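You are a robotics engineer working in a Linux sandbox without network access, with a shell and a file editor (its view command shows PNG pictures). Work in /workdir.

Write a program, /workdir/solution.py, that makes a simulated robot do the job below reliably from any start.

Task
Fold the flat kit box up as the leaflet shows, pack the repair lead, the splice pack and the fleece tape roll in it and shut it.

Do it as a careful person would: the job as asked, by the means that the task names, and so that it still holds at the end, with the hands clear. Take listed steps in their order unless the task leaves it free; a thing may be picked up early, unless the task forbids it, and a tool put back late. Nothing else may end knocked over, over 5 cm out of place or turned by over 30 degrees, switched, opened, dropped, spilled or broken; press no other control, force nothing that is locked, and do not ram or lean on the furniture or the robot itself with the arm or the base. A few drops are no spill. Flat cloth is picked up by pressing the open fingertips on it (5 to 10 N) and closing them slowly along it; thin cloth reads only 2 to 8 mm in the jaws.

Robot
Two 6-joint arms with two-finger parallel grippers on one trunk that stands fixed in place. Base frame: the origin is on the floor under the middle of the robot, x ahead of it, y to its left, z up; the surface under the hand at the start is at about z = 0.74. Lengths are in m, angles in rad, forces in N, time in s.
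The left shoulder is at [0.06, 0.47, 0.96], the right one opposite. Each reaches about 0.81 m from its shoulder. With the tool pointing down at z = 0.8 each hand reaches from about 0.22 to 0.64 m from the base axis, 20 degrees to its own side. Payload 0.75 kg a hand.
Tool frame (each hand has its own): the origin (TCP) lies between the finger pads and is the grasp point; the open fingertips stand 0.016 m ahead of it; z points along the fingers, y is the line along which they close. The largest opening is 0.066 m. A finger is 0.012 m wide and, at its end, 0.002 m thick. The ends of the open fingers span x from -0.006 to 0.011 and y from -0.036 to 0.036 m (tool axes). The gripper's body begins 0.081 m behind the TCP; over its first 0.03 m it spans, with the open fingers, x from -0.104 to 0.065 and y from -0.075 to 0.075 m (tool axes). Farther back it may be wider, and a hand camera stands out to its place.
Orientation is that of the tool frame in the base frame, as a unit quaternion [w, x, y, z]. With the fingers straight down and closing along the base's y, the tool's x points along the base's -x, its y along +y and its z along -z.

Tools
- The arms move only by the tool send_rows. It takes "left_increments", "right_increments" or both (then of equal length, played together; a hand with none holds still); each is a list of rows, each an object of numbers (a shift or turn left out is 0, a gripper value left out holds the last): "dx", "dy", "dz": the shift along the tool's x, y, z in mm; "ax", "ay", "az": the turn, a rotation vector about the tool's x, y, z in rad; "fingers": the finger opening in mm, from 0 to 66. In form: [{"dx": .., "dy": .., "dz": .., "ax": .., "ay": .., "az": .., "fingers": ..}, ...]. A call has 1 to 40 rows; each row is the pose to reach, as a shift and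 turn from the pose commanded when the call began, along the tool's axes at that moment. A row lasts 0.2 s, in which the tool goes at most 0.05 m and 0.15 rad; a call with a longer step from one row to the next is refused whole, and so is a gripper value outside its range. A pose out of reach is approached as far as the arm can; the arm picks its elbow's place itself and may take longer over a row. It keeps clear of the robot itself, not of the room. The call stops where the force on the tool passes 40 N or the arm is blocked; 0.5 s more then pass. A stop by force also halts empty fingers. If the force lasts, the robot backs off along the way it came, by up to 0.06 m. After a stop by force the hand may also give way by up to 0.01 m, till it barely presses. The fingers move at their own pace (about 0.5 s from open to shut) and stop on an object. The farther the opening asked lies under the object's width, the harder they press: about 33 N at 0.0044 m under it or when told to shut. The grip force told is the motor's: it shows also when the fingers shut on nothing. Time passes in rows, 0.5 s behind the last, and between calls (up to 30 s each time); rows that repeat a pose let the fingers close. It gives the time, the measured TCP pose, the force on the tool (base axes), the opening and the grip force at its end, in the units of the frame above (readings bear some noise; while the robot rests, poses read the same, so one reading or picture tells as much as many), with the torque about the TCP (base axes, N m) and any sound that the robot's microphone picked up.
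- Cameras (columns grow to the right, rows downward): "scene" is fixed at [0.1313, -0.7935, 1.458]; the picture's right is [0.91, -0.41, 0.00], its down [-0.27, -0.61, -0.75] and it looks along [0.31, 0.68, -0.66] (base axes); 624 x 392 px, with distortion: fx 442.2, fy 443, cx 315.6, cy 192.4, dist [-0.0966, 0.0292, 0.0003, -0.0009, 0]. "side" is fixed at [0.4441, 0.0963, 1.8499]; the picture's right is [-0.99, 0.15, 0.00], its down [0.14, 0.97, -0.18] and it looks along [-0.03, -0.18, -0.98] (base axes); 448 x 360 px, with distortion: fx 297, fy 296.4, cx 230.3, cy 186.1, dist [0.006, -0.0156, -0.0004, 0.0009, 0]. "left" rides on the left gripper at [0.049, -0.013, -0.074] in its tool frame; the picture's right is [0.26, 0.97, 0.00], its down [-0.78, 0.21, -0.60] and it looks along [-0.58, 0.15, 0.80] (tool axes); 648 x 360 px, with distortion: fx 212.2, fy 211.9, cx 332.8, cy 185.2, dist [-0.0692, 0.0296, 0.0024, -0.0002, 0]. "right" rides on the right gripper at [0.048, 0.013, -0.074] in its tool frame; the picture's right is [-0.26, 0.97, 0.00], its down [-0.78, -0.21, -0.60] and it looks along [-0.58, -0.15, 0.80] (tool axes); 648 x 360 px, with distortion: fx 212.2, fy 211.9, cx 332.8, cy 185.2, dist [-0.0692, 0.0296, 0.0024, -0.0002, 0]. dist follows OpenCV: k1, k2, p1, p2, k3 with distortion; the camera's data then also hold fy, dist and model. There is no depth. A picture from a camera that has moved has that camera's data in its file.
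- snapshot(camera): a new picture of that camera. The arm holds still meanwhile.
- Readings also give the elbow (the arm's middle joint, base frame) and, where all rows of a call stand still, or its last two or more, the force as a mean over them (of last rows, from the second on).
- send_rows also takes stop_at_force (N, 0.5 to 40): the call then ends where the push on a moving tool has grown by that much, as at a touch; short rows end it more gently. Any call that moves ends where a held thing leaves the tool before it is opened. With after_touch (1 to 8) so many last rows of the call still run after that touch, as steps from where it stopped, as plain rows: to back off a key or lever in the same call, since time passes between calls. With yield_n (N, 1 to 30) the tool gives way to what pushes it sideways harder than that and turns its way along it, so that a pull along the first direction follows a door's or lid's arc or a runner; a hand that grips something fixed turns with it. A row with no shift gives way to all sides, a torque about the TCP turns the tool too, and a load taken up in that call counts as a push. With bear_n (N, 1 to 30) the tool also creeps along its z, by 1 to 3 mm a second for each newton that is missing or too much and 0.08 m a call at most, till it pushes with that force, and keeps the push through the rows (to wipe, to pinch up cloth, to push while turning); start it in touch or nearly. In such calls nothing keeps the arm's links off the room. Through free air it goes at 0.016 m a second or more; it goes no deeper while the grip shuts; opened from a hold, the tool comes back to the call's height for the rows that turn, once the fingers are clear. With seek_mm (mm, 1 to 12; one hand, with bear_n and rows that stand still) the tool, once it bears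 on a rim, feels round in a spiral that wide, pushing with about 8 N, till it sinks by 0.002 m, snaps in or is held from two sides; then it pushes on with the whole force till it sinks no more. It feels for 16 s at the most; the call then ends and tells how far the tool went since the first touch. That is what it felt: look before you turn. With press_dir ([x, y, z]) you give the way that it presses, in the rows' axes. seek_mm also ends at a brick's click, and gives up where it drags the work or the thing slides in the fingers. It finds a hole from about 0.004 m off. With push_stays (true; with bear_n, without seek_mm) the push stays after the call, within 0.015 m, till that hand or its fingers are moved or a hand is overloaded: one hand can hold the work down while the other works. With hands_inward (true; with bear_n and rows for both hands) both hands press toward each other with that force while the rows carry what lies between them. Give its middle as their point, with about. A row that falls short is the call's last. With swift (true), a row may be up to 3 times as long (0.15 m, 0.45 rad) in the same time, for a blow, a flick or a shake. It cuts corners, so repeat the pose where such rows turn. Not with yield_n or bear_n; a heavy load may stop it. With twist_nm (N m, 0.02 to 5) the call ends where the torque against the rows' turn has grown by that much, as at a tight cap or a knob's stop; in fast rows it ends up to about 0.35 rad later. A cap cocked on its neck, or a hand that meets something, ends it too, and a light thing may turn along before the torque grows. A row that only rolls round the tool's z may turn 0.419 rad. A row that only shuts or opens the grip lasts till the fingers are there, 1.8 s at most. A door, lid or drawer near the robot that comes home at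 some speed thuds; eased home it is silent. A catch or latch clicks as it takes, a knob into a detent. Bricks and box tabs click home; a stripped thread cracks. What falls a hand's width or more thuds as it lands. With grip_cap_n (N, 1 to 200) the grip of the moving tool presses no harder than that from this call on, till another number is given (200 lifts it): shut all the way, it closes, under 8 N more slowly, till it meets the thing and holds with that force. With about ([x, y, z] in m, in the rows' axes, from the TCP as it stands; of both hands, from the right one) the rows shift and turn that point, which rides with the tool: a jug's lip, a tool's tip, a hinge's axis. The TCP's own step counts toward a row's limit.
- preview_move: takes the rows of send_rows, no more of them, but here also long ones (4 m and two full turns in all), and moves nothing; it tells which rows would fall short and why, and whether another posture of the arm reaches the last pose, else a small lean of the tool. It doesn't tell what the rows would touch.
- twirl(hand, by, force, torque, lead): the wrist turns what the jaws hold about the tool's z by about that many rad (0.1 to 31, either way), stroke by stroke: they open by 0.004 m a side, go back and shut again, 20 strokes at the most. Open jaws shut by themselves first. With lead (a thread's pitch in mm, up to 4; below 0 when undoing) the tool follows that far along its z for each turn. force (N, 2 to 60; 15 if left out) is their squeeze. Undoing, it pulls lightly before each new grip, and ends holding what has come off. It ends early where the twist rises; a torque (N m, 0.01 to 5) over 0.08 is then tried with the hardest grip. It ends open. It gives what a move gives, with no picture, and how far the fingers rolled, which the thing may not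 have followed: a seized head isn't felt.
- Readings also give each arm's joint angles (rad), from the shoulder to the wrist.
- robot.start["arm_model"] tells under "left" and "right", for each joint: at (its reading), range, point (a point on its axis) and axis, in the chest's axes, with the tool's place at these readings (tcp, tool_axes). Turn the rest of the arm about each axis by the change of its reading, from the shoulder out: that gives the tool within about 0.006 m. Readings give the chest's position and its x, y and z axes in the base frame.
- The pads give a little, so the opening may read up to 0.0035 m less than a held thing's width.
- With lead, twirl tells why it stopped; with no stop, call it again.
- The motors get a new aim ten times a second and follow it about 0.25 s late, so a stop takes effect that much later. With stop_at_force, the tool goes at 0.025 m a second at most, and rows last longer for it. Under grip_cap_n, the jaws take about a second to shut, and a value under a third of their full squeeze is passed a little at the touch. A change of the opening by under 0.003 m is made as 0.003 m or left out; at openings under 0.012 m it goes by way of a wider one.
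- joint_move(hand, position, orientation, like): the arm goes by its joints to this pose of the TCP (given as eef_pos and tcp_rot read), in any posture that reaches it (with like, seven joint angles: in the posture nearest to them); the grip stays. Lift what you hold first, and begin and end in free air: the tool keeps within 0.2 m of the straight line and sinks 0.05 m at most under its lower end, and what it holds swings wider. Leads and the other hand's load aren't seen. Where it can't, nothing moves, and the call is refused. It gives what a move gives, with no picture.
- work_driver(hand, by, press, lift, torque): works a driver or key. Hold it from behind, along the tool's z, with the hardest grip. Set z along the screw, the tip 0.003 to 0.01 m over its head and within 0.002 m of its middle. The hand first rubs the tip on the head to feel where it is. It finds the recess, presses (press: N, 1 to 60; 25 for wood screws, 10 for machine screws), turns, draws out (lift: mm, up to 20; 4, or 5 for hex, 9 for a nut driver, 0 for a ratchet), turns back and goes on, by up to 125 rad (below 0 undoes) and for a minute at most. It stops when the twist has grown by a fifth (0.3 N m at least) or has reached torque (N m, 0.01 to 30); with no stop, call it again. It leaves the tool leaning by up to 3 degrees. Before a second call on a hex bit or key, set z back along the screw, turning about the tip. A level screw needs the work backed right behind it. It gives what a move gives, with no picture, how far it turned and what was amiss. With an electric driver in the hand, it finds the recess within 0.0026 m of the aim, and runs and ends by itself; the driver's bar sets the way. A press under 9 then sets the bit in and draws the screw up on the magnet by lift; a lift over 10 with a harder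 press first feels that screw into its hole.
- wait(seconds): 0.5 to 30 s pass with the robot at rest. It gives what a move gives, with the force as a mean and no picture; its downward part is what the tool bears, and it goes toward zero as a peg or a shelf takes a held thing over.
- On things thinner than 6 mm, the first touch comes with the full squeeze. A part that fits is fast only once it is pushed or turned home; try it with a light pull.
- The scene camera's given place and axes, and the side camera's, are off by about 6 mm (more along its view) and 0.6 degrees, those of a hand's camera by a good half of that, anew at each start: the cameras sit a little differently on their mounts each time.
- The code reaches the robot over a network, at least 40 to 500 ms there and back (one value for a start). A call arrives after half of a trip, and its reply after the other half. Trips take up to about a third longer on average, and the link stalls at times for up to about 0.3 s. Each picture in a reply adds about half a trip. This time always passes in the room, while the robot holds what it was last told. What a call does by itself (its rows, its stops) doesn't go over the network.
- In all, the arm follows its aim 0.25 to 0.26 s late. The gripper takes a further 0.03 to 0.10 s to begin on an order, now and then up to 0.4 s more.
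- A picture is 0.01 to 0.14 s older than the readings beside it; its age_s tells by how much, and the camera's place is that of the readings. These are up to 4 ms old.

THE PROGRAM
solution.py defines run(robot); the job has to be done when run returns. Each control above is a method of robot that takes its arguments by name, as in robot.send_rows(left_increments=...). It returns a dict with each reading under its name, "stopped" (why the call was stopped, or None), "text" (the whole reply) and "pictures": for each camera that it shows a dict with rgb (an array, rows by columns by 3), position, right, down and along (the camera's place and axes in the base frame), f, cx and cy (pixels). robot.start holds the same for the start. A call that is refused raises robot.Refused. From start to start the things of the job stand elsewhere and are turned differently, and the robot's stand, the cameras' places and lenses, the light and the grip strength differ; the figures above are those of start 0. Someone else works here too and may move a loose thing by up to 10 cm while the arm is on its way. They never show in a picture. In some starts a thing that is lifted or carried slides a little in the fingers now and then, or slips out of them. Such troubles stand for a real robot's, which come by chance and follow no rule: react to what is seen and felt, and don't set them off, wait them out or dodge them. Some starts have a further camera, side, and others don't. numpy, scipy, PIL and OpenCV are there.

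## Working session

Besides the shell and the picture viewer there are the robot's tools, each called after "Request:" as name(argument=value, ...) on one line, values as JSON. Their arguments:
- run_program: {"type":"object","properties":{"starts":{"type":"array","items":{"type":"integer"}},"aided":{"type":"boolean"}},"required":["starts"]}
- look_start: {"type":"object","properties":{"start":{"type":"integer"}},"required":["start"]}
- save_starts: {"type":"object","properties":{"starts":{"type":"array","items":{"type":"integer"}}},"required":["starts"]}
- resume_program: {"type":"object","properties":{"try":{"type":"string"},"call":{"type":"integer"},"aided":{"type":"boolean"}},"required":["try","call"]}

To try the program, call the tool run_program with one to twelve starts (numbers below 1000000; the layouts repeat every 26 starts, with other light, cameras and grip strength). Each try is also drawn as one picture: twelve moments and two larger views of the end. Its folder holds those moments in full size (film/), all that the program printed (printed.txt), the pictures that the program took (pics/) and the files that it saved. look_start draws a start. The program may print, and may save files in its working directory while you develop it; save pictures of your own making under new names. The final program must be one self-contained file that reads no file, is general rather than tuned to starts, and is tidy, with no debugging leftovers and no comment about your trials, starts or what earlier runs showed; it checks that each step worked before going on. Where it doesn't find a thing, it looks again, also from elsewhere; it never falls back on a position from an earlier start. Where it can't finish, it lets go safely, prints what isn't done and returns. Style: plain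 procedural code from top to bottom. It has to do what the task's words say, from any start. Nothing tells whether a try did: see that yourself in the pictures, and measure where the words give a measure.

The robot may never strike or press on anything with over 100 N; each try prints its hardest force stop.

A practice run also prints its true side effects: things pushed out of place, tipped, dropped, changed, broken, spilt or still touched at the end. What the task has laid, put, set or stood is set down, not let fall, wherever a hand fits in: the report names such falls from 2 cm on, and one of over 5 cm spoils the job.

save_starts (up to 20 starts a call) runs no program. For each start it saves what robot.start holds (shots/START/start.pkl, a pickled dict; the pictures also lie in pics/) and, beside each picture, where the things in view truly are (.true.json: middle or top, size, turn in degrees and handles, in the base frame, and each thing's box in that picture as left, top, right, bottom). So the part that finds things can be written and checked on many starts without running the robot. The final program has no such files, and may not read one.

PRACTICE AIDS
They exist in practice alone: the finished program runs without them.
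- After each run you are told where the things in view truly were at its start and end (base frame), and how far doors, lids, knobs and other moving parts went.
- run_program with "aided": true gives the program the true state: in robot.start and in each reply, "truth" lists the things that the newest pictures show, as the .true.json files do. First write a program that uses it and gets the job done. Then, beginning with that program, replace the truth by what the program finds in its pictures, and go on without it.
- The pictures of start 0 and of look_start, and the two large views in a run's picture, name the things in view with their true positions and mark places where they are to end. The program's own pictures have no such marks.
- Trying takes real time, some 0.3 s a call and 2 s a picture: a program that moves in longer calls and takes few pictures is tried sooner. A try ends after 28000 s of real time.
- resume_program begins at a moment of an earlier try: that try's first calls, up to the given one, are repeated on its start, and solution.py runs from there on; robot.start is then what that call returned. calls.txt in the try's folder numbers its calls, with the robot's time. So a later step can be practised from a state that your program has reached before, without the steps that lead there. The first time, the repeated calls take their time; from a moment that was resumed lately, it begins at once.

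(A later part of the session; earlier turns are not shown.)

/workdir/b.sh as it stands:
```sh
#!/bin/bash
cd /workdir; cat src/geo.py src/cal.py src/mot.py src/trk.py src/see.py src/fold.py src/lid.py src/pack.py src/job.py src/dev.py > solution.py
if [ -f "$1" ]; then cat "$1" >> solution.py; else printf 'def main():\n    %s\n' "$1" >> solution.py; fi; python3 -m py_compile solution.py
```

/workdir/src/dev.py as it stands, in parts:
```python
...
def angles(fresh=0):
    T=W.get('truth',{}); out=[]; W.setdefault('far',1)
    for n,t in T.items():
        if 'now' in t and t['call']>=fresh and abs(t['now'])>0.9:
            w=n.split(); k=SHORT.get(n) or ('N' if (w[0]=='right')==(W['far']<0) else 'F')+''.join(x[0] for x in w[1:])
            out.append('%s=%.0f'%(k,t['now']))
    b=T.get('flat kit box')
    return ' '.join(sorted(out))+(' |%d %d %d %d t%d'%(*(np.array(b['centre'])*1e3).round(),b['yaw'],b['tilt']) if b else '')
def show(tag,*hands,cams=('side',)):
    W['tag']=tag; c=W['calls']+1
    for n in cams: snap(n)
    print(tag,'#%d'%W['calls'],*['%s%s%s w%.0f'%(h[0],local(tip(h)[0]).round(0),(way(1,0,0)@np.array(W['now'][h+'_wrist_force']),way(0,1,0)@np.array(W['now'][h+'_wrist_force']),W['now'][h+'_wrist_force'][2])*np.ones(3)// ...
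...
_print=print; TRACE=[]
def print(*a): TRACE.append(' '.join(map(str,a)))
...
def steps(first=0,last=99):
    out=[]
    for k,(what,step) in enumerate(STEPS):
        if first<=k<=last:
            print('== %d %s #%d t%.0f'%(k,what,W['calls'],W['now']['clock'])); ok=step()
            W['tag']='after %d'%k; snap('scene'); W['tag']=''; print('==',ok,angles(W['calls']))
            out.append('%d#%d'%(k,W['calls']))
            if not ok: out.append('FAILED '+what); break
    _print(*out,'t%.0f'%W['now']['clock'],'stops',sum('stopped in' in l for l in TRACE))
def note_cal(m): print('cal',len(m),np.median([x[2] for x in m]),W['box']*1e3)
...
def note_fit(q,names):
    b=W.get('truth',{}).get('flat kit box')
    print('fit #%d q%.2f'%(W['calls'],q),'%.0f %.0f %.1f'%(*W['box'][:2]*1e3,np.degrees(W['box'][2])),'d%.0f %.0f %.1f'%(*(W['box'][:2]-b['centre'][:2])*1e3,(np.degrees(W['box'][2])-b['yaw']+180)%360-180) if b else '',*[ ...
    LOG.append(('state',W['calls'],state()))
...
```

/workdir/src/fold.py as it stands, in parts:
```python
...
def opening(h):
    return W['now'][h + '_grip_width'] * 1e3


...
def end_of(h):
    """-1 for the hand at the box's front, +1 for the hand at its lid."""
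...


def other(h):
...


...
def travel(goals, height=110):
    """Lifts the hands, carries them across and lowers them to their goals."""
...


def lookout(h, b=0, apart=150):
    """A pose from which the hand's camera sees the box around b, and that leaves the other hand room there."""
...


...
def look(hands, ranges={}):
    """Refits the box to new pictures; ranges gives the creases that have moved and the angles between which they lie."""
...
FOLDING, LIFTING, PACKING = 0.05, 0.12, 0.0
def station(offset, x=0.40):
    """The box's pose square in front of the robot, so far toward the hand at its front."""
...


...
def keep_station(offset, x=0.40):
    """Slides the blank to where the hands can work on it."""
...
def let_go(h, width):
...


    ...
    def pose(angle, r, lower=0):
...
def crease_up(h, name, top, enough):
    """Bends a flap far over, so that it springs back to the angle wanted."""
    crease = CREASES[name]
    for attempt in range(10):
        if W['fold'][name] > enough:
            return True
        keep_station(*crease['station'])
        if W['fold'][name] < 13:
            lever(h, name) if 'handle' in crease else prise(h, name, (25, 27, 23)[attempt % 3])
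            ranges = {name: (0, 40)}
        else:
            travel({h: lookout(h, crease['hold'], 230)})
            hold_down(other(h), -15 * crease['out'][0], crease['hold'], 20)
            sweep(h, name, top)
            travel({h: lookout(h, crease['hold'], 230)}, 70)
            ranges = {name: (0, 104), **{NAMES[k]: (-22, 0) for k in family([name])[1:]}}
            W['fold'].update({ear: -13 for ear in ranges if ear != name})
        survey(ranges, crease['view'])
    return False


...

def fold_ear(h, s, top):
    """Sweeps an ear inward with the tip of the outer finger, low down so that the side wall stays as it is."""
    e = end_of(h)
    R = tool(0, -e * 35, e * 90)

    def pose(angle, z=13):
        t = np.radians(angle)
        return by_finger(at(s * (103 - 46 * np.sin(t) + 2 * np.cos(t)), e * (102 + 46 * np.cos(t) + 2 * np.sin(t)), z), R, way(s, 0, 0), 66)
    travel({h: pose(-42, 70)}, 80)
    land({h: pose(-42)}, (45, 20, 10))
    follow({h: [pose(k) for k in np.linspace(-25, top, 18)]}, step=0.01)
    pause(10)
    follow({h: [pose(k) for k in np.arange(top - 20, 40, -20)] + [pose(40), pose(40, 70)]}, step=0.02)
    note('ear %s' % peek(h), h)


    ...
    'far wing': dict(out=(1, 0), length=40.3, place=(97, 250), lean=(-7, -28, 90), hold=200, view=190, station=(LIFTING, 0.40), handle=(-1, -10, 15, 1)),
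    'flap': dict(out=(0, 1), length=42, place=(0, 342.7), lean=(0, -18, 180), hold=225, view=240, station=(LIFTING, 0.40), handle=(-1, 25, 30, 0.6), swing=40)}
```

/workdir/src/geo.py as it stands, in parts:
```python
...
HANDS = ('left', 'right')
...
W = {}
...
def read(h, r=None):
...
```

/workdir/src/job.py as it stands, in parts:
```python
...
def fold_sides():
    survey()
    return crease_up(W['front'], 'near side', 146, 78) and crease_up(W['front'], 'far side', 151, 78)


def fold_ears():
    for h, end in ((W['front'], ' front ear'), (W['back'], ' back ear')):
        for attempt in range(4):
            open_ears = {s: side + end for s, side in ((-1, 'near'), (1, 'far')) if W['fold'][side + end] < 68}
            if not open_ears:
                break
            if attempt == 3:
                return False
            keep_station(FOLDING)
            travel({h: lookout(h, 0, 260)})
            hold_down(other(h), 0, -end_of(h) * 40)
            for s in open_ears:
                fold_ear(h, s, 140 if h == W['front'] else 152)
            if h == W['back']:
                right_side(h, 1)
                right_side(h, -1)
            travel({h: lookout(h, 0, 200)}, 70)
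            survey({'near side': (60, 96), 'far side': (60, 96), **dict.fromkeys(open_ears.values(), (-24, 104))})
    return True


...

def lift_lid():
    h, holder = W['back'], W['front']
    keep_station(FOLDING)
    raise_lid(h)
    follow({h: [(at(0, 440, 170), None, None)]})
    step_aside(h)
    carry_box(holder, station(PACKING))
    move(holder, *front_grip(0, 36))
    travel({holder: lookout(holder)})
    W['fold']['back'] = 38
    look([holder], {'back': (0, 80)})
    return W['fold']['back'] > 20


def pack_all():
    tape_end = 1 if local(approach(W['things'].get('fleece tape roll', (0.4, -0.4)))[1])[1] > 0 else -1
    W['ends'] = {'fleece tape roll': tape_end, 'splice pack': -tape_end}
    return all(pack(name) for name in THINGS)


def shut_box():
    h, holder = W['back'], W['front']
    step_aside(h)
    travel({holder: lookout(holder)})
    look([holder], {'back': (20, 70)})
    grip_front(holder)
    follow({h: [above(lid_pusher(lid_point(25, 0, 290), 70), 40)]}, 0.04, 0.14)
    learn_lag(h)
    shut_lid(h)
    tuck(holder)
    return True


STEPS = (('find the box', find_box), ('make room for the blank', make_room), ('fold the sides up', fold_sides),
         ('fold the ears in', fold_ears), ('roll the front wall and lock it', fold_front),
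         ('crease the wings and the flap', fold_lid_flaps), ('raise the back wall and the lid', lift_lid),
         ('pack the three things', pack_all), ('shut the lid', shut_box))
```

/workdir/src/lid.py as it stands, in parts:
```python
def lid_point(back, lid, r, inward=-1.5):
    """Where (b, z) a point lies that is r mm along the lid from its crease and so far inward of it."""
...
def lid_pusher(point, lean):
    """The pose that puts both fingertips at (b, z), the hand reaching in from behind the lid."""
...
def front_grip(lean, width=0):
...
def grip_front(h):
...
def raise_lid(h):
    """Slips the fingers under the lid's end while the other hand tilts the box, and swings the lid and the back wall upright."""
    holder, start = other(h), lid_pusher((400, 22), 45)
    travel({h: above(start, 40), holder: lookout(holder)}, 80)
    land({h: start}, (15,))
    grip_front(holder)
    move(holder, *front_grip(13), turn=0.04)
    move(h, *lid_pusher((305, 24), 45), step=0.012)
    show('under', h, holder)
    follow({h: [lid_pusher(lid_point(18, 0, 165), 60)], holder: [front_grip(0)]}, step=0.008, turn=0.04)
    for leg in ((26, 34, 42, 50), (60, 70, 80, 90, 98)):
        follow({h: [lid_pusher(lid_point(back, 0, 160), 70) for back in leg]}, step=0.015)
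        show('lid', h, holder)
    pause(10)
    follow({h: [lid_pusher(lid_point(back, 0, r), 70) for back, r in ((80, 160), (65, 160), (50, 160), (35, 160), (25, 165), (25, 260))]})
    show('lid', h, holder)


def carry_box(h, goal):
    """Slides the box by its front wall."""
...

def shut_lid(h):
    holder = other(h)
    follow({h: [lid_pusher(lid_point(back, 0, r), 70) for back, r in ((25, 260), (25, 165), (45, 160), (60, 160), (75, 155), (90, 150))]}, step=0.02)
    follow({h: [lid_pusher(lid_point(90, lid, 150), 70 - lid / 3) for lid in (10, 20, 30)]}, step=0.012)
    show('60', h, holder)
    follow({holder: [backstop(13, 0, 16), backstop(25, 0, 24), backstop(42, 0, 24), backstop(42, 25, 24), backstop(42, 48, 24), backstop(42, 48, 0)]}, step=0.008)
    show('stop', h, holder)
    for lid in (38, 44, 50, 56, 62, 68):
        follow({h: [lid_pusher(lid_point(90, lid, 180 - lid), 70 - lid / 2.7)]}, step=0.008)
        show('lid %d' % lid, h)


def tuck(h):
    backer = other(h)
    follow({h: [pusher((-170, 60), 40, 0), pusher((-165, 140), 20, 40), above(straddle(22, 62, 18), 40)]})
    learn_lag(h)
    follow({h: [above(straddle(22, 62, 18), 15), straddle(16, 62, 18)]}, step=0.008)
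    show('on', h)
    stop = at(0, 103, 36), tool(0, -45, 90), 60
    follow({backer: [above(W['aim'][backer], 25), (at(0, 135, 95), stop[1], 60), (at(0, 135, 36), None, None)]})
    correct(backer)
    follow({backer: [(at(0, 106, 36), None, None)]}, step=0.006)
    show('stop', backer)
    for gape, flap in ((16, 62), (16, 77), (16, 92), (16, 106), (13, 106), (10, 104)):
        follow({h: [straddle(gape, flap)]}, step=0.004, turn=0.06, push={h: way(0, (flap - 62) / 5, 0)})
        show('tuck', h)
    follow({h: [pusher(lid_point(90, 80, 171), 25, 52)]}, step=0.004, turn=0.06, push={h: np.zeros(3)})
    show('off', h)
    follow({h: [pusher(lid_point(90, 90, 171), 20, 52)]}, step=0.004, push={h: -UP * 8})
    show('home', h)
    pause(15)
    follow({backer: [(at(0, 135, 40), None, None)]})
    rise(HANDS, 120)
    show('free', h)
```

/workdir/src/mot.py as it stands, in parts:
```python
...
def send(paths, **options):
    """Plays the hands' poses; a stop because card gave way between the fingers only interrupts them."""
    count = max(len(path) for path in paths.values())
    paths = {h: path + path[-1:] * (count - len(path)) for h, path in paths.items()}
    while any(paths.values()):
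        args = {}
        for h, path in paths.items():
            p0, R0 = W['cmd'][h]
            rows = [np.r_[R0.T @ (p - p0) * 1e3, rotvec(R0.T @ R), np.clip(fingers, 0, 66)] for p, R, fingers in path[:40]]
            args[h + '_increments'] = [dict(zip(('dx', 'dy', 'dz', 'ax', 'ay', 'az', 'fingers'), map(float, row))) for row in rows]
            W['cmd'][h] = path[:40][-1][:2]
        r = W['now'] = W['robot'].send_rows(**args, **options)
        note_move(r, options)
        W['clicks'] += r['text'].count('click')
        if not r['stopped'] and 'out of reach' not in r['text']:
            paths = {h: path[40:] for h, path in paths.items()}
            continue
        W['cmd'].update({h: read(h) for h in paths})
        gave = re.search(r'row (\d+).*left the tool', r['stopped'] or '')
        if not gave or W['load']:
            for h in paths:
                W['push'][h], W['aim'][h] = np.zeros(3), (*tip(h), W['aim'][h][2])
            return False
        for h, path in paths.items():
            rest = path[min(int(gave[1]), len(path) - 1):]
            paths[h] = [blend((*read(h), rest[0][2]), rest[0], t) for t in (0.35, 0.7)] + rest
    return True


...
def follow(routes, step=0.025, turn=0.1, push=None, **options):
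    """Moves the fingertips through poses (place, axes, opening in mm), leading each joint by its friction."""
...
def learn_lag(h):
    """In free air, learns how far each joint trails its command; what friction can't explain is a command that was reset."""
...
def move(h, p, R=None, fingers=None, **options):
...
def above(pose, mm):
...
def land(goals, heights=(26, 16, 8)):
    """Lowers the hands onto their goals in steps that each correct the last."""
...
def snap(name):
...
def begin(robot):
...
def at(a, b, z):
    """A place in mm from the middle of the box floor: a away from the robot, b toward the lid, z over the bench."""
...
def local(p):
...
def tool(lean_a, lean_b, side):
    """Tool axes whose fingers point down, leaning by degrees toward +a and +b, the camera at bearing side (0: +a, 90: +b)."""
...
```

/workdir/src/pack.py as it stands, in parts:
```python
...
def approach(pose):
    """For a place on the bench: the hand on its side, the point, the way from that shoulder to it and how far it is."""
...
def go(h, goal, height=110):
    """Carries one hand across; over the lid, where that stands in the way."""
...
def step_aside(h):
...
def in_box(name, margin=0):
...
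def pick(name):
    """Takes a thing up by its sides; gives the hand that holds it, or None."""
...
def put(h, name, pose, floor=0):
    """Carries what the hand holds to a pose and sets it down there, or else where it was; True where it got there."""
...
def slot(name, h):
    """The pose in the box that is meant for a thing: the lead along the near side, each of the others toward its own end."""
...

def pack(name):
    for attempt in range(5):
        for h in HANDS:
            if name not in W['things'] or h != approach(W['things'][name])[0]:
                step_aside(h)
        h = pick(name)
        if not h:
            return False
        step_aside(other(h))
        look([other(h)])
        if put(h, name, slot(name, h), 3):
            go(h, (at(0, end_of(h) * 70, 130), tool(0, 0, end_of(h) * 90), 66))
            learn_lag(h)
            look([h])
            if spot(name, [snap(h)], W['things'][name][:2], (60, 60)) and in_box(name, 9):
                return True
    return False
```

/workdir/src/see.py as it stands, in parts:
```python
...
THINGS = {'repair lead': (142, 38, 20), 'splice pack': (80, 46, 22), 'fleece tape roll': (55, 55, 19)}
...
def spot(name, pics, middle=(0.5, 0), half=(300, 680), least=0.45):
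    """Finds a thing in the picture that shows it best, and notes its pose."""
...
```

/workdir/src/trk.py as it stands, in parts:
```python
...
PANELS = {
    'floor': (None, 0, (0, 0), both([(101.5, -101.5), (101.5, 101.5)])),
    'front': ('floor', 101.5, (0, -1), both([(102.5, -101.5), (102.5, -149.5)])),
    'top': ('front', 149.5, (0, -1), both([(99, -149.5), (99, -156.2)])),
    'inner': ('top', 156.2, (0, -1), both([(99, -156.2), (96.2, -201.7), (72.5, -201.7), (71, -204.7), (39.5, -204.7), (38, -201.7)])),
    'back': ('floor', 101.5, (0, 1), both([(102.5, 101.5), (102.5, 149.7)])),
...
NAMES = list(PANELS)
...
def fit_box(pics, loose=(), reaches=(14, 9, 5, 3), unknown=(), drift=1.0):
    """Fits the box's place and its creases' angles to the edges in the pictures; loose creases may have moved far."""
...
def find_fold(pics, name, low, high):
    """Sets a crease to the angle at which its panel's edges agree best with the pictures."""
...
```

View /workdir/v/a.jpg

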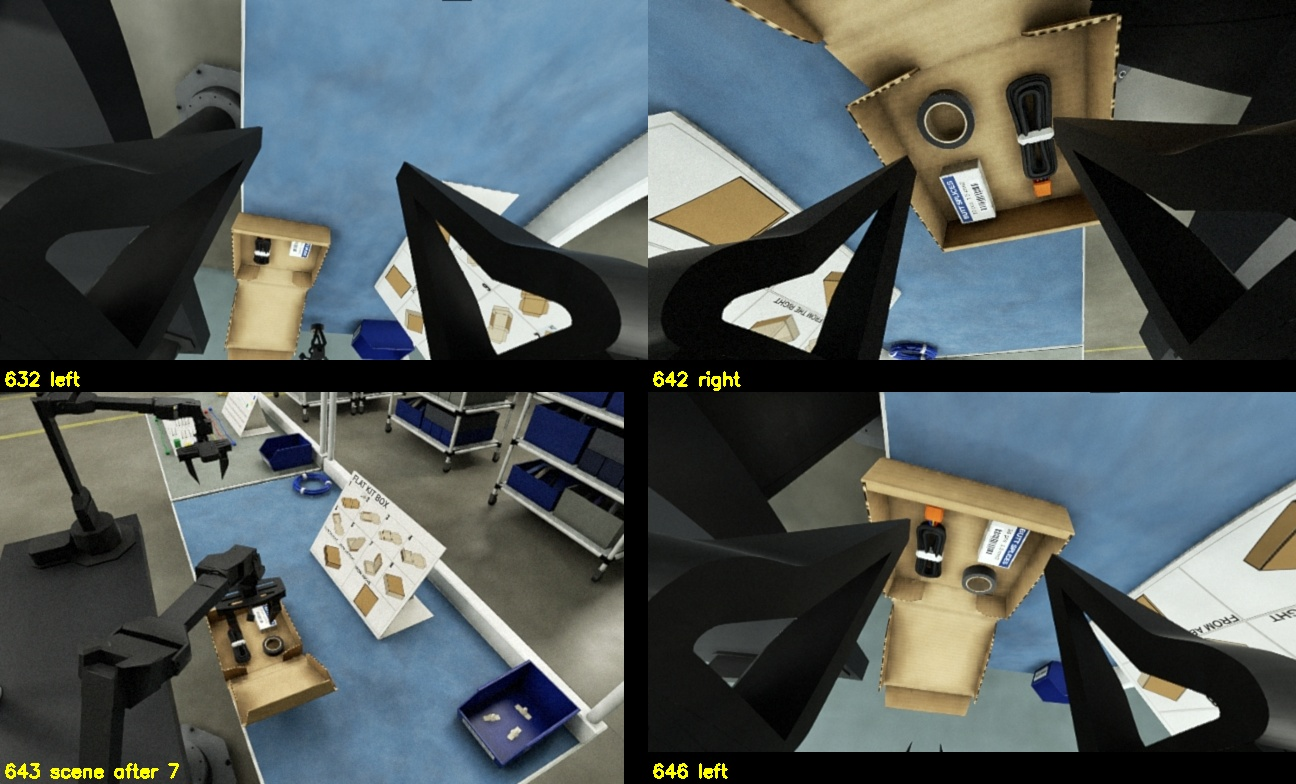

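```bash
cd /workdir && python3 - <<'P'
s=open('src/fold.py').read()
s=s.replace('''    travel({h: pose(-42, 70)}, 80)
    land({h: pose(-42)}, (45, 20, 10))
    follow({h: [pose(k) for k in np.linspace(-25, top, 18)]}, step=0.01)''','''    start = np.clip(W['fold'][name] - 26, -60, -30)
    travel({h: pose(start, 70)}, 80)
    land({h: pose(start)}, (45, 20, 10))
    follow({h: [pose(k) for k in np.linspace(start, top, 20)]}, step=0.01)''')
s=s.replace('''def fold_ear(h, s, top):''','''def fold_ear(h, name, top):''').replace('''    e = end_of(h)
    R = tool(0, -e * 35, e * 90)
''','''    e, s = end_of(h), PANELS[PANELS[name][0]][2][0]
    R = tool(0, -e * 35, e * 90)
''')
s=s.replace("hold=225, view=240","hold=215, view=240")
s=s.replace("{NAMES[k]: (-22, 0) for k in","{NAMES[k]: (-28, 0) for k in")
open('src/fold.py','w').write(s)

s=open('src/mot.py').read()
s=s.replace('''            W['cmd'][h] = path[:40][-1][:2]
        r = W['now'] = W['robot'].send_rows(**args, **options)
''','''        r = W['now'] = W['robot'].send_rows(**args, **options)
        W['cmd'].update({h: path[:40][-1][:2] for h, path in paths.items()})
''')
open('src/mot.py','w').write(s)

s=open('src/pack.py').read()
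s=s[:s.index('def pack(name):')]+'''def packed(h):
    """The things that a picture from over the box shows lying well inside it."""
    go(h, (at(0, end_of(h) * 60, 140), tool(0, 0, end_of(h) * 90), 66))
    learn_lag(h)
    look([h])
    pic = snap(h)
    inside = [name for name in W['things'] if in_box(name, -20)]
    return [name for name in inside if spot(name, [pic], W['things'][name][:2], (60, 60)) and in_box(name, 9)]
'''
open('src/pack.py','w').write(s)

s=open('src/lid.py').read()
s=s.replace('''    grip_front(holder)
    move(holder, *front_grip(13), turn=0.04)''','''    if not grip_front(holder):
        return False
    move(holder, *front_grip(13), turn=0.04)''')
s=s.replace('''(25, 165), (25, 260))]})
    show('lid', h, holder)
''','''(25, 165), (25, 260))]})
    show('lid', h, holder)
    return True
''')
a=s.index('def shut_lid(h):'); b=s.index("    show('60', h, holder)")
s=s[:a]+'''def shut_lid(h):
    """Swings the lid over until its wings have entered the box, while the other hand keeps the box from sliding."""
    holder, bend = other(h), np.clip(W['fold']['lid'] - 10, 0, 30)
    start = W['fold']['back'] + W['fold']['lid'] - bend - 13
    follow({h: [above(lid_pusher(lid_point(start, bend, 290), 70), 40)]}, 0.04, 0.14)
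    learn_lag(h)
    swing = [(start, bend, 260), *[(back, bend, 160) for back in np.linspace(start, 90, 5)]]
    follow({h: [lid_pusher(lid_point(*place), 70 - bend / 3) for place in swing]}, step=0.02)
    follow({h: [lid_pusher(lid_point(90, lid, 150), 70 - lid / 3) for lid in np.linspace(bend, 30, 4)]}, step=0.012)
'''+s[b:]
s=s.replace('''def tuck(h):
''','''def tuck(h):
    """Bends the flap in behind the front wall and presses the lid home, while the other hand backs the box."""
''')
s+='''

def lid_is_shut():
    """Looks at the box from both ends, and notes how its lid stands."""
    travel({h: lookout(h, 0, 230) for h in HANDS}, 200)
    pics, options = [snap(h) for h in HANDS], []
    fit_box(pics, (), (20, 12, 7), ['back'])
    for back, flap in ((88, 87), (70, 65), (60, 65), (50, 65), (40, 65)):
        W['fold'].update(back=back, flap=flap)
        options.append((find_fold(pics, 'lid', 0, 96), dict(W['fold'])))
    W['fold'] = max(options, key=lambda option: option[0])[1]
    quality = fit_box(pics, ('back', 'lid'), (9, 6, 4, 3))
    note_fit(quality, ('back', 'lid'))
    return W['fold']['back'] > 80 and W['fold']['back'] + W['fold']['lid'] > 175
'''
open('src/lid.py','w').write(s)

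j=open('src/job.py').read()
j=j.replace("'near side', 146, 78)","'near side', 144, 78)")
j=j.replace('''            open_ears = {s: side + end for s, side in ((-1, 'near'), (1, 'far')) if W['fold'][side + end] < 68}''','''            open_ears = [side + end for side in ('near', 'far') if W['fold'][side + end] < 68]''')
j=j.replace('''            for s in open_ears:
                fold_ear(h, s, ''','''            for name in open_ears:
                fold_ear(h, name, ''').replace("dict.fromkeys(open_ears.values(), (-24, 104))","dict.fromkeys(open_ears, (-30, 104))")
a=j.index('def lift_lid():'); b=j.index('STEPS = ')
j=j[:a]+'''def lift_lid():
    h, holder = W['back'], W['front']
    for attempt in range(3):
        keep_station(FOLDING)
        raised = raise_lid(h)
        follow({h: [(at(0, 440, 170), None, None)]})
        step_aside(h)
        if raised:
            carry_box(holder, station(PACKING))
        move(holder, *front_grip(0, 36))
        travel({holder: lookout(holder)})
        look([holder], {'back': (0, 60), 'lid': (-6, 50)})
        if W['fold']['back'] > 25:
            return True
    return False


def pack_things():
    tape_end = 1 if local(approach(W['things'].get('fleece tape roll', (0.4, -0.4)))[1])[1] > 0 else -1
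    W['ends'], done = {'fleece tape roll': tape_end, 'splice pack': -tape_end}, []
    for attempt in range(12):
        name = next(name for name in THINGS if name not in done)
        for h in HANDS:
            if name not in W['things'] or h != approach(W['things'][name])[0]:
                step_aside(h)
        h = pick(name)
        if not h:
            return False
        step_aside(other(h))
        look([other(h)])
        put(h, name, slot(name, h), 3)
        done = packed(h)
        if len(done) == len(THINGS):
            return True
    return False


def shut_box():
    h, holder = W['back'], W['front']
    for attempt in range(3):
        step_aside(h)
        travel({holder: lookout(holder)})
        look([holder], {'back': (20, 90)})
        if grip_front(holder):
            shut_lid(h)
            tuck(holder)
        else:
            let_go(holder, 36)
        if lid_is_shut():
            return True
    return False


'''+j[b:].replace('pack_all','pack_things')+'''

def stand_clear():
    """Opens the fingers and takes both hands away from the work."""
    for h in HANDS:
        let_go(h, min(opening(h) + 25, 66))
        step_aside(h)


def run(robot):
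    begin(robot)
    done = 0
    try:
        while done < len(STEPS) and STEPS[done][1]():
            done += 1
    except robot.Refused as refusal:
        print('A move was refused:', refusal)
    if done:
        stand_clear()
    print('Not done: ' + '; '.join(what for what, _ in STEPS[done:]) if done < len(STEPS) else 'The box is folded, packed and shut.')
'''
open('src/job.py','w').write(j)
d=open('src/dev.py').read()
d=d.replace("    _print(*out,","    if last>=8: stand_clear(); W['tag']='end'; snap('scene'); print('== end',angles(W['calls']))\n    _print(*out,")
d=d.replace("    for n in cams: snap(n)","    for n in cams: snap(n if n in W['cal'] else 'scene')")
open('src/dev.py','w').write(d)
P
./b.sh 'steps(0,8)'; grep -n "def prepare" -A16 src/cal.py
```

```text
29:def prepare(pic, name, r):
30-    u, _, vt = np.linalg.svd(np.array([pic['right'], pic['down'], pic['along']], float).T)
31-    pic = dict(pic, name=name, told=(np.array(pic['position'], float), u @ vt), nudge=np.zeros(6))
32-    if name in HANDS:
33-        pic['q'] = read_joints(name, r)
34-        pic['opening'] = r[name + '_grip_width']
35-    rgb = cv2.GaussianBlur(pic['rgb'].astype(np.float32), (0, 0), 0.6)
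36-    pic['red'], pic['value'] = rgb[..., 0].copy(), rgb.max(2)
37-    pic['warm'] = (rgb[..., 0] - rgb[..., 2]) / (rgb[..., 0] + rgb[..., 2] + 30)
38-    pic['tan'] = (rgb[..., 0] - rgb[..., 2]) / (cv2.dilate(rgb[..., 0] + rgb[..., 2], np.ones((5, 5))) + 30)
39-    pic['violet'] = (rgb[..., 2] + 0.8 * rgb[..., 0] - 1.8 * rgb[..., 1]) / (rgb.sum(2) + 30)
40-    return pic
41-
42-
43-def bent(h, q, cal):
44-    load = vec(0, np.sin(q[1] + 0.2) + 0.7 * np.sin(q[1] + q[2]) - 1.3, np.sin(q[1] + q[2]) - 0.9, 0, 0, 0)
45-    return q + cal[:6] + load * vec(0, cal[6], cal[7], 0, 0, 0)
```

Request:
run_program(starts=[1,2,4,6,8,9], aided=true)

```text
start 1: the program ran to its end; ended at 1057 s after 710 calls; force stops 0; side effects: none; picture: runs/062_start1/film.png
truly, at the start (base frame, m): flat kit box middle [0.447, 0.064, 0.741], turned 170.0 degrees; repair lead middle [0.434, 0.308, 0.75], turned -168.0 degrees; flat kit box inside top [0.447, 0.062, 0.743], turned 170.0 degrees; splice pack middle [0.662, 0.283, 0.751], turned -5.0 degrees; fleece tape roll middle [0.374, -0.411, 0.749], turned -35.0 degrees; flat kit box right back ear middle [0.301, -0.036, 0.741], turned to 0.0 degrees (shut 90.0, open 0.0); flat kit box back wall middle [0.425, -0.06, 0.741], turned to -0.0 degrees (shut 90.0, open 0.0); flat kit box right lid wing middle [0.288, -0.16, 0.741], turned to 0.0 degrees (shut 90.0, open 0.0); flat kit box lid middle [0.403, -0.178, 0.741], turned to 0.0 degrees (shut 90.0, open 0.0); flat kit box right front ear middle [0.347, 0.212, 0.741], turned to -0.0 degrees (shut 90.0, open 0.0); flat kit box right side middle [0.324, 0.087, 0.741], turned to 0.0 degrees (shut 90.0, open 0.0); flat kit box front wall middle [0.47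, 0.188, 0.741], turned to -0.0 degrees (shut 90.0, open 0.0); flat kit box wall top middle [0.475, 0.215, 0.741], turned to -0.0 degrees (shut 90.0, open 0.0); flat kit box inner wall middle [0.48, 0.241, 0.741], turned to 0.0 degrees (shut 90.0, open 0.0); flat kit box left back ear middle [0.548, -0.082, 0.741], turned to 0.0 degrees (shut 90.0, open 0.0); flat kit box left lid wing middle [0.516, -0.202, 0.741], turned to 0.0 degrees (shut 90.0, open 0.0)
truly, at the end (base frame, m): flat kit box inside top [0.402, 0.001, 0.743], turned 179.0 degrees; flat kit box wall top middle [0.403, 0.101, 0.79], turned to 81.4 degrees (shut 90.0, open 0.0); flat kit box front wall middle [0.403, 0.104, 0.766], turned to 89.5 degrees (shut 90.0, open 0.0); flat kit box inner wall middle [0.403, 0.097, 0.767], turned to 97.8 degrees (shut 90.0, open 0.0); flat kit box back wall middle [0.401, -0.1, 0.766], turned to 87.5 degrees (shut 90.0, open 0.0); flat kit box lid flap middle [0.403, 0.093, 0.763], turned to 85.1 degrees (shut 90.0, open 0.0)
truly, parts that move: flat kit box right back ear turns from 90 (shut) to 0 (open) degrees: 0 at the start, -23.3 to 155.3 on the way, 89.4 at the end; flat kit box back wall turns from 90 (shut) to 0 (open) degrees: -0 at the start, -11.7 to 90.6 on the way, 87.5 at the end; flat kit box right lid wing turns from 90 (shut) to 0 (open) degrees: 0 at the start, 0 to 157.9 on the way, 93.9 at the end; flat kit box lid turns from 90 (shut) to 0 (open) degrees: 0 at the start, -10.3 to 94.5 on the way, 94.4 at the end; flat kit box right front ear turns from 90 (shut) to 0 (open) degrees: -0 at the start, -23.3 to 140.6 on the way, 89.6 at the end; flat kit box right side turns from 90 (shut) to 0 (open) degrees: 0 at the start, 0 to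 144.5 on the way, 89.9 at the end; flat kit box front wall turns from 90 (shut) to 0 (open) degrees: -0 at the start, -0 to 90.6 on the way, 89.5 at the end; flat kit box wall top turns from 90 (shut) to 0 (open) degrees: -0 at the start, -0 to 98.3 on the way, 81.4 at the end
0#16 1#74 2#198 3#267 4#376 5#541 6#579 7#646 8#703 t1057 stops 0

start 2: the program ran to its end; ended at 1258 s after 748 calls; force stops 0; side effects: none; picture: runs/062_start2/film.png
truly, at the start (base frame, m): flat kit box middle [0.433, 0.074, 0.741], turned 149.0 degrees; repair lead middle [0.427, 0.407, 0.75], turned -69.0 degrees; flat kit box inside top [0.432, 0.072, 0.743], turned 149.0 degrees; splice pack middle [0.662, 0.346, 0.751], turned 88.0 degrees; fleece tape roll middle [0.498, -0.409, 0.749], turned -33.0 degrees; flat kit box back wall middle [0.368, -0.034, 0.741], turned to -0.0 degrees (shut 90.0, open 0.0); flat kit box lid middle [0.305, -0.137, 0.741], turned to 0.0 degrees (shut 90.0, open 0.0); flat kit box left back ear middle [0.475, -0.098, 0.741], turned to 0.0 degrees (shut 90.0, open 0.0); flat kit box right back ear middle [0.261, 0.031, 0.741], turned to 0.0 degrees (shut 90.0, open 0.0); flat kit box left lid wing middle [0.403, -0.2, 0.741], turned to 0.0 degrees (shut 90.0, open 0.0); flat kit box right lid wing middle [0.204, -0.08, 0.741], turned to 0.0 degrees (shut 90.0, open 0.0); flat kit box lid flap middle [0.245, -0.236, 0.741], turned to 0.0 degrees (shut 90.0, open 0.0); flat kit box left side middle [0.54, 0.009, 0.741], turned to 0.0 degrees (shut 90.0, open 0.0); flat kit box right side middle [0.325, 0.139, 0.741], turned to 0.0 degrees (shut 90.0, open 0.0); flat kit box right front ear middle [0.391, 0.248, 0.741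], turned to -0.0 degrees (shut 90.0, open 0.0); flat kit box front wall middle [0.498, 0.181, 0.741], turned to -0.0 degrees (shut 90.0, open 0.0)
truly, at the end (base frame, m): flat kit box inside top [0.392, 0.007, 0.743], turned -180.0 degrees; flat kit box wall top middle [0.392, 0.107, 0.79], turned to 81.3 degrees (shut 90.0, open 0.0); flat kit box front wall middle [0.392, 0.11, 0.766], turned to 89.5 degrees (shut 90.0, open 0.0); flat kit box inner wall middle [0.392, 0.103, 0.767], turned to 97.7 degrees (shut 90.0, open 0.0); flat kit box back wall middle [0.393, -0.094, 0.766], turned to 87.5 degrees (shut 90.0, open 0.0); harness clip middle [0.779, -0.496, 0.752], turned -20.0 degrees
truly, parts that move: flat kit box back wall turns from 90 (shut) to 0 (open) degrees: -0 at the start, -10.1 to 90.6 on the way, 87.5 at the end; flat kit box lid turns from 90 (shut) to 0 (open) degrees: 0 at the start, -5.1 to 94.5 on the way, 94.4 at the end; flat kit box left back ear turns from 90 (shut) to 0 (open) degrees: 0 at the start, -43.7 to 156.5 on the way, 89.4 at the end; flat kit box right back ear turns from 90 (shut) to 0 (open) degrees: 0 at the start, -25.4 to 155.7 on the way, 89.4 at the end; flat kit box left lid wing turns from 90 (shut) to 0 (open) degrees: 0 at the start, 0 to 164 on the way, 97 at the end; flat kit box right lid wing turns from 90 (shut) to 0 (open) degrees: 0 at the start, 0 to 159.4 on the way, 94.9 at the end; flat kit box lid flap turns from 90 (shut) to 0 (open) degrees: 0 at the start, 0 to 115.5 on the way, 85.3 at the end; flat kit box left side turns from 90 (shut) to 0 (open) degrees: 0 at the start, 0 to 150.7 on the way, 89.6 at the end
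0#16 1#79 2#235 3#304 4#415 5#579 6#617 7#684 8#741 t1257 stops 0

start 4: the program ran to its end; ended at 1185 s after 793 calls; force stops 10, the hardest at 61 N; side effects: none; picture: runs/062_start4/film.png
truly, at the start (base frame, m): flat kit box middle [0.429, 0.088, 0.741], turned 178.0 degrees; repair lead middle [0.377, 0.385, 0.75], turned 107.0 degrees; flat kit box inside top [0.429, 0.086, 0.743], turned 178.0 degrees; splice pack middle [0.652, 0.447, 0.751], turned -143.0 degrees; fleece tape roll middle [0.464, -0.412, 0.749], turned -22.0 degrees; flat kit box right back ear middle [0.3, -0.033, 0.741], turned to 0.0 degrees (shut 90.0, open 0.0); flat kit box back wall middle [0.425, -0.038, 0.741], turned to -0.0 degrees (shut 90.0, open 0.0); flat kit box right lid wing middle [0.305, -0.158, 0.741], turned to 0.0 degrees (shut 90.0, open 0.0); flat kit box lid middle [0.421, -0.158, 0.741], turned to 0.0 degrees (shut 90.0, open 0.0); flat kit box right side middle [0.303, 0.092, 0.741], turned to 0.0 degrees (shut 90.0, open 0.0); flat kit box inner wall middle [0.435, 0.268, 0.741], turned to 0.0 degrees (shut 90.0, open 0.0); flat kit box wall top middle [0.434, 0.241, 0.741], turned to -0.0 degrees (shut 90.0, open 0.0); flat kit box left back ear middle [0.551, -0.041, 0.741], turned to 0.0 degrees (shut 90.0, open 0.0); flat kit box left lid wing middle [0.537, -0.165, 0.741], turned to 0.0 degrees (shut 90.0, open 0.0); flat kit box front wall middle [0.433, 0.214, 0.741], turned to -0.0 degrees (shut 90.0, open 0.0); flat kit box lid flap middle [0.418, -0.274, 0.741], turned to 0.0 degrees (shut 90.0, open 0.0)
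truly, at the end (base frame, m): flat kit box middle [0.442, -0.019, 0.741], turned -178.0 degrees; flat kit box back wall middle [0.446, -0.122, 0.766], turned to 86.4 degrees (shut 90.0, open 0.0); flat kit box lid flap middle [0.439, 0.07, 0.808], turned to 87.7 degrees (shut 90.0, open 0.0); flat kit box wall top middle [0.439, 0.079, 0.789], turned to 95.0 degrees (shut 90.0, open 0.0); flat kit box front wall middle [0.438, 0.083, 0.766], turned to 89.4 degrees (shut 90.0, open 0.0); flat kit box lid middle [0.443, -0.029, 0.808], turned to 82.3 degrees (shut 90.0, open 0.0); harness clip middle [0.779, -0.496, 0.752], turned -20.0 degrees; flat kit box right lid wing middle [0.346, -0.026, 0.791], turned to 92.5 degrees (shut 90.0, open 0.0)
truly, parts that move: flat kit box right back ear turns from 90 (shut) to 0 (open) degrees: 0 at the start, -27.9 to 157.2 on the way, 89.4 at the end; flat kit box back wall turns from 90 (shut) to 0 (open) degrees: -0 at the start, -11.5 to 90.6 on the way, 86.4 at the end; flat kit box right lid wing turns from 90 (shut) to 0 (open) degrees: 0 at the start, 0 to 157 on the way, 92.5 at the end; flat kit box lid turns from 90 (shut) to 0 (open) degrees: 0 at the start, -7.2 to 83.2 on the way, 82.3 at the end; flat kit box right side turns from 90 (shut) to 0 (open) degrees: 0 at the start, 0 to 146.6 on the way, 90.7 at the end; flat kit box inner wall turns from 90 (shut) to 0 (open) degrees: 0 at the start, 0 to 110.1 on the way, 90.8 at the end; flat kit box wall top turns from 90 (shut) to 0 (open) degrees: -0 at the start, -0 to 98.3 on the way, 95 at the end; flat kit box left back ear turns from 90 (shut) to 0 (open) degrees: 0 at the start, -35.8 to 153.7 on the way, 89.3 at the end
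0#16 1#81 2#244 3#313 4#421 5#596 6#634 7#701 8#786 FAILED shut the lid t1184 stops 10

start 6: the program ran to its end; ended at 1301 s after 835 calls; force stops 1, the hardest at 40 N; side effects: none; picture: runs/062_start6/film.png
truly, at the start (base frame, m): flat kit box middle [0.422, -0.007, 0.741], turned 178.0 degrees; repair lead middle [0.487, 0.392, 0.75], turned -32.0 degrees; flat kit box inside top [0.422, -0.009, 0.743], turned 178.0 degrees; splice pack middle [0.55, 0.283, 0.751], turned 5.0 degrees; fleece tape roll middle [0.373, -0.49, 0.749], turned -101.0 degrees; flat kit box back wall middle [0.416, -0.133, 0.741], turned to -0.0 degrees (shut 90.0, open 0.0); flat kit box lid middle [0.411, -0.253, 0.741], turned to 0.0 degrees (shut 90.0, open 0.0); flat kit box right back ear middle [0.291, -0.127, 0.741], turned to 0.0 degrees (shut 90.0, open 0.0); flat kit box inner wall middle [0.429, 0.172, 0.741], turned to 0.0 degrees (shut 90.0, open 0.0); flat kit box right lid wing middle [0.295, -0.252, 0.741], turned to 0.0 degrees (shut 90.0, open 0.0); flat kit box wall top middle [0.428, 0.146, 0.741], turned to -0.0 degrees (shut 90.0, open 0.0); flat kit box left back ear middle [0.542, -0.138, 0.741], turned to 0.0 degrees (shut 90.0, open 0.0); flat kit box front wall middle [0.427, 0.118, 0.741], turned to -0.0 degrees (shut 90.0, open 0.0); flat kit box left lid wing middle [0.527, -0.262, 0.741], turned to 0.0 degrees (shut 90.0, open 0.0); flat kit box right side middle [0.296, -0.002, 0.741], turned to 0.0 degrees (shut 90.0, open 0.0); flat kit box lid flap middle [0.406, -0.369, 0.741], turned to 0.0 degrees (shut 90.0, open 0.0)
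truly, at the end (base frame, m): flat kit box inside top [0.415, 0.009, 0.743], turned -179.0 degrees; flat kit box wall top middle [0.413, 0.109, 0.79], turned to 83.4 degrees (shut 90.0, open 0.0); flat kit box front wall middle [0.413, 0.113, 0.766], turned to 89.4 degrees (shut 90.0, open 0.0); flat kit box inner wall middle [0.413, 0.106, 0.767], turned to 95.7 degrees (shut 90.0, open 0.0); flat kit box back wall middle [0.418, -0.092, 0.766], turned to 87.5 degrees (shut 90.0, open 0.0); flat kit box lid flap middle [0.413, 0.101, 0.763], turned to 85.3 degrees (shut 90.0, open 0.0); kit box leaflet middle [0.726, -0.116, 0.873], turned -90.0 degrees
truly, parts that move: flat kit box back wall turns from 90 (shut) to 0 (open) degrees: -0 at the start, -12.6 to 90.6 on the way, 87.5 at the end; flat kit box lid turns from 90 (shut) to 0 (open) degrees: 0 at the start, -7.2 to 94.5 on the way, 94.4 at the end; flat kit box right back ear turns from 90 (shut) to 0 (open) degrees: 0 at the start, -26.6 to 154.3 on the way, 89.5 at the end; flat kit box inner wall turns from 90 (shut) to 0 (open) degrees: 0 at the start, 0 to 107.4 on the way, 95.7 at the end; flat kit box right lid wing turns from 90 (shut) to 0 (open) degrees: 0 at the start, -0.1 to 157 on the way, 93.2 at the end; flat kit box wall top turns from 90 (shut) to 0 (open) degrees: -0 at the start, -0.1 to 98.3 on the way, 83.4 at the end; flat kit box left back ear turns from 90 (shut) to 0 (open) degrees: 0 at the start, -29.1 to 156.6 on the way, 89.5 at the end; flat kit box front wall turns from 90 (shut) to 0 (open) degrees: -0 at the start, -0 to 91 on the way, 89.4 at the end
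0#16 1#63 2#227 3#296 4#425 5#610 6#648 7#715 8#828 t1301 stops 1

start 8: the program ran to its end; ended at 1265 s after 853 calls; force stops 1, the hardest at 40 N; side effects: none; picture: runs/062_start8/film.png
truly, at the start (base frame, m): flat kit box middle [0.457, -0.111, 0.741], turned 36.0 degrees; repair lead middle [0.344, 0.404, 0.75], turned 124.0 degrees; flat kit box inside top [0.456, -0.11, 0.743], turned 36.0 degrees; splice pack middle [0.474, 0.462, 0.751], turned -110.0 degrees; fleece tape roll middle [0.457, -0.417, 0.749], turned 39.0 degrees; flat kit box left back ear middle [0.282, -0.084, 0.741], turned to 0.0 degrees (shut 90.0, open 0.0); flat kit box left side middle [0.356, -0.186, 0.741], turned to 0.0 degrees (shut 90.0, open 0.0); flat kit box back wall middle [0.382, -0.01, 0.741], turned to -0.0 degrees (shut 90.0, open 0.0); flat kit box right lid wing middle [0.403, 0.159, 0.741], turned to 0.0 degrees (shut 90.0, open 0.0); flat kit box lid flap middle [0.243, 0.181, 0.741], turned to 0.0 degrees (shut 90.0, open 0.0); flat kit box lid middle [0.311, 0.087, 0.741], turned to -0.0 degrees (shut 90.0, open 0.0); flat kit box left lid wing middle [0.216, 0.021, 0.741], turned to 0.0 degrees (shut 90.0, open 0.0); flat kit box left front ear middle [0.431, -0.288, 0.741], turned to 0.0 degrees (shut 90.0, open 0.0); flat kit box front wall middle [0.531, -0.213, 0.741], turned to -0.0 degrees (shut 90.0, open 0.0); flat kit box right back ear middle [0.484, 0.064, 0.741], turned to 0.0 degrees (shut 90.0, open 0.0); flat kit box right side middle [0.558, -0.037, 0.741], turned to 0.0 degrees (shut 90.0, open 0.0)
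truly, at the end (base frame, m): flat kit box middle [0.42, -0.015, 0.741], turned -1.0 degrees; repair lead middle [0.377, -0.009, 0.753], turned 89.0 degrees; flat kit box inside top [0.421, -0.013, 0.743], turned -1.0 degrees; splice pack middle [0.46, 0.021, 0.754], turned 88.0 degrees; fleece tape roll middle [0.458, -0.068, 0.752], turned 119.0 degrees; flat kit box lid middle [0.422, 0.092, 0.873], turned to 53.3 degrees (shut 90.0, open 0.0); flat kit box lid flap middle [0.422, 0.048, 0.972], turned to 57.2 degrees (shut 90.0, open 0.0); flat kit box wall top middle [0.419, -0.114, 0.79], turned to 83.7 degrees (shut 90.0, open 0.0); flat kit box left lid wing middle [0.326, 0.074, 0.871], turned to 92.2 degrees (shut 90.0, open 0.0); flat kit box right lid wing middle [0.518, 0.071, 0.871], turned to 93.3 degrees (shut 90.0, open 0.0); flat kit box front wall middle [0.419, -0.117, 0.766], turned to 89.4 degrees (shut 90.0, open 0.0); flat kit box inner wall middle [0.419, -0.11, 0.767], turned to 95.4 degrees (shut 90.0, open 0.0); flat kit box back wall middle [0.423, 0.101, 0.76], turned to 51.5 degrees (shut 90.0, open 0.0); flat kit box left back ear middle [0.348, 0.085, 0.765], turned to 89.3 degrees (shut 90.0, open 0.0); flat kit box right back ear middle [0.496, 0.082, 0.765], turned to 89.4 degrees (shut 90.0, open 0.0); harness clip middle [0.779, -0.496, 0.752], turned -20.0 degrees
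truly, parts that move: flat kit box left back ear turns from 90 (shut) to 0 (open) degrees: 0 at the start, -24.9 to 153.2 on the way, 89.3 at the end; flat kit box left side turns from 90 (shut) to 0 (open) degrees: 0 at the start, 0 to 145.1 on the way, 91.5 at the end; flat kit box back wall turns from 90 (shut) to 0 (open) degrees: -0 at the start, -12.9 to 91.3 on the way, 51.5 at the end; flat kit box right lid wing turns from 90 (shut) to 0 (open) degrees: 0 at the start, 0 to 160.8 on the way, 93.3 at the end; flat kit box lid flap turns from 90 (shut) to 0 (open) degrees: 0 at the start, 0 to 123.1 on the way, 57.2 at the end; flat kit box lid turns from 90 (shut) to 0 (open) degrees: -0 at the start, -7.6 to 87.6 on the way, 53.3 at the end; flat kit box left lid wing turns from 90 (shut) to 0 (open) degrees: 0 at the start, -0.1 to 157.3 on the way, 92.2 at the end; flat kit box left front ear turns from 90 (shut) to 0 (open) degrees: 0 at the start, -24.9 to 139 on the way, 89.6 at the end
0#16 1#74 2#232 3#301 4#400 5#563 6#601 7#677 8#846 FAILED shut the lid t1265 stops 1

start 9: the program ran to its end; ended at 1104 s after 780 calls; force stops 1, the hardest at 40 N; side effects: none; picture: runs/062_start9/film.png
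truly, at the start (base frame, m): flat kit box middle [0.404, 0.144, 0.741], turned -176.0 degrees; repair lead middle [0.404, 0.47, 0.75], turned 87.0 degrees; flat kit box inside top [0.404, 0.142, 0.743], turned -176.0 degrees; splice pack middle [0.727, 0.32, 0.751], turned -109.0 degrees; fleece tape roll middle [0.558, -0.323, 0.749], turned -8.0 degrees; flat kit box inner wall middle [0.391, 0.324, 0.741], turned to 0.0 degrees (shut 90.0, open 0.0); flat kit box wall top middle [0.393, 0.297, 0.741], turned to -0.0 degrees (shut 90.0, open 0.0); flat kit box front wall middle [0.395, 0.269, 0.741], turned to -0.0 degrees (shut 90.0, open 0.0); flat kit box right back ear middle [0.288, 0.01, 0.741], turned to 0.0 degrees (shut 90.0, open 0.0); flat kit box right lid wing middle [0.306, -0.113, 0.741], turned to 0.0 degrees (shut 90.0, open 0.0); flat kit box left front ear middle [0.52, 0.28, 0.741], turned to -0.0 degrees (shut 90.0, open 0.0); flat kit box back wall middle [0.413, 0.018, 0.741], turned to -0.0 degrees (shut 90.0, open 0.0); flat kit box lid middle [0.421, -0.102, 0.741], turned to 0.0 degrees (shut 90.0, open 0.0); flat kit box right front ear middle [0.27, 0.262, 0.741], turned to -0.0 degrees (shut 90.0, open 0.0); flat kit box right side middle [0.278, 0.135, 0.741], turned to 0.0 degrees (shut 90.0, open 0.0); flat kit box lid flap middle [0.429, -0.217, 0.741], turned to 0.0 degrees (shut 90.0, open 0.0)
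truly, at the end (base frame, m): flat kit box middle [0.399, 0.004, 0.741], turned 179.0 degrees; flat kit box inside top [0.399, 0.002, 0.743], turned 179.0 degrees; flat kit box wall top middle [0.4, 0.102, 0.79], turned to 81.0 degrees (shut 90.0, open 0.0); flat kit box front wall middle [0.4, 0.106, 0.766], turned to 89.5 degrees (shut 90.0, open 0.0); flat kit box inner wall middle [0.4, 0.099, 0.767], turned to 98.0 degrees (shut 90.0, open 0.0); flat kit box back wall middle [0.397, -0.099, 0.766], turned to 87.5 degrees (shut 90.0, open 0.0); harness clip middle [0.779, -0.496, 0.752], turned -20.0 degrees
truly, parts that move: flat kit box inner wall turns from 90 (shut) to 0 (open) degrees: 0 at the start, 0 to 109.4 on the way, 98 at the end; flat kit box wall top turns from 90 (shut) to 0 (open) degrees: -0 at the start, -0 to 97.9 on the way, 81 at the end; flat kit box front wall turns from 90 (shut) to 0 (open) degrees: -0 at the start, -0 to 90.9 on the way, 89.5 at the end; flat kit box right back ear turns from 90 (shut) to 0 (open) degrees: 0 at the start, -21.9 to 153.2 on the way, 89.4 at the end; flat kit box right lid wing turns from 90 (shut) to 0 (open) degrees: 0 at the start, 0 to 155.8 on the way, 92.5 at the end; flat kit box left front ear turns from 90 (shut) to 0 (open) degrees: -0 at the start, -26.9 to 142.3 on the way, 89.6 at the end; flat kit box back wall turns from 90 (shut) to 0 (open) degrees: -0 at the start, -10.5 to 90.6 on the way, 87.5 at the end; flat kit box lid turns from 90 (shut) to 0 (open) degrees: 0 at the start, -7.8 to 94.5 on the way, 94.4 at the end
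0#16 1#74 2#218 3#287 4#408 5#611 6#649 7#716 8#773 t1104 stops 1
```

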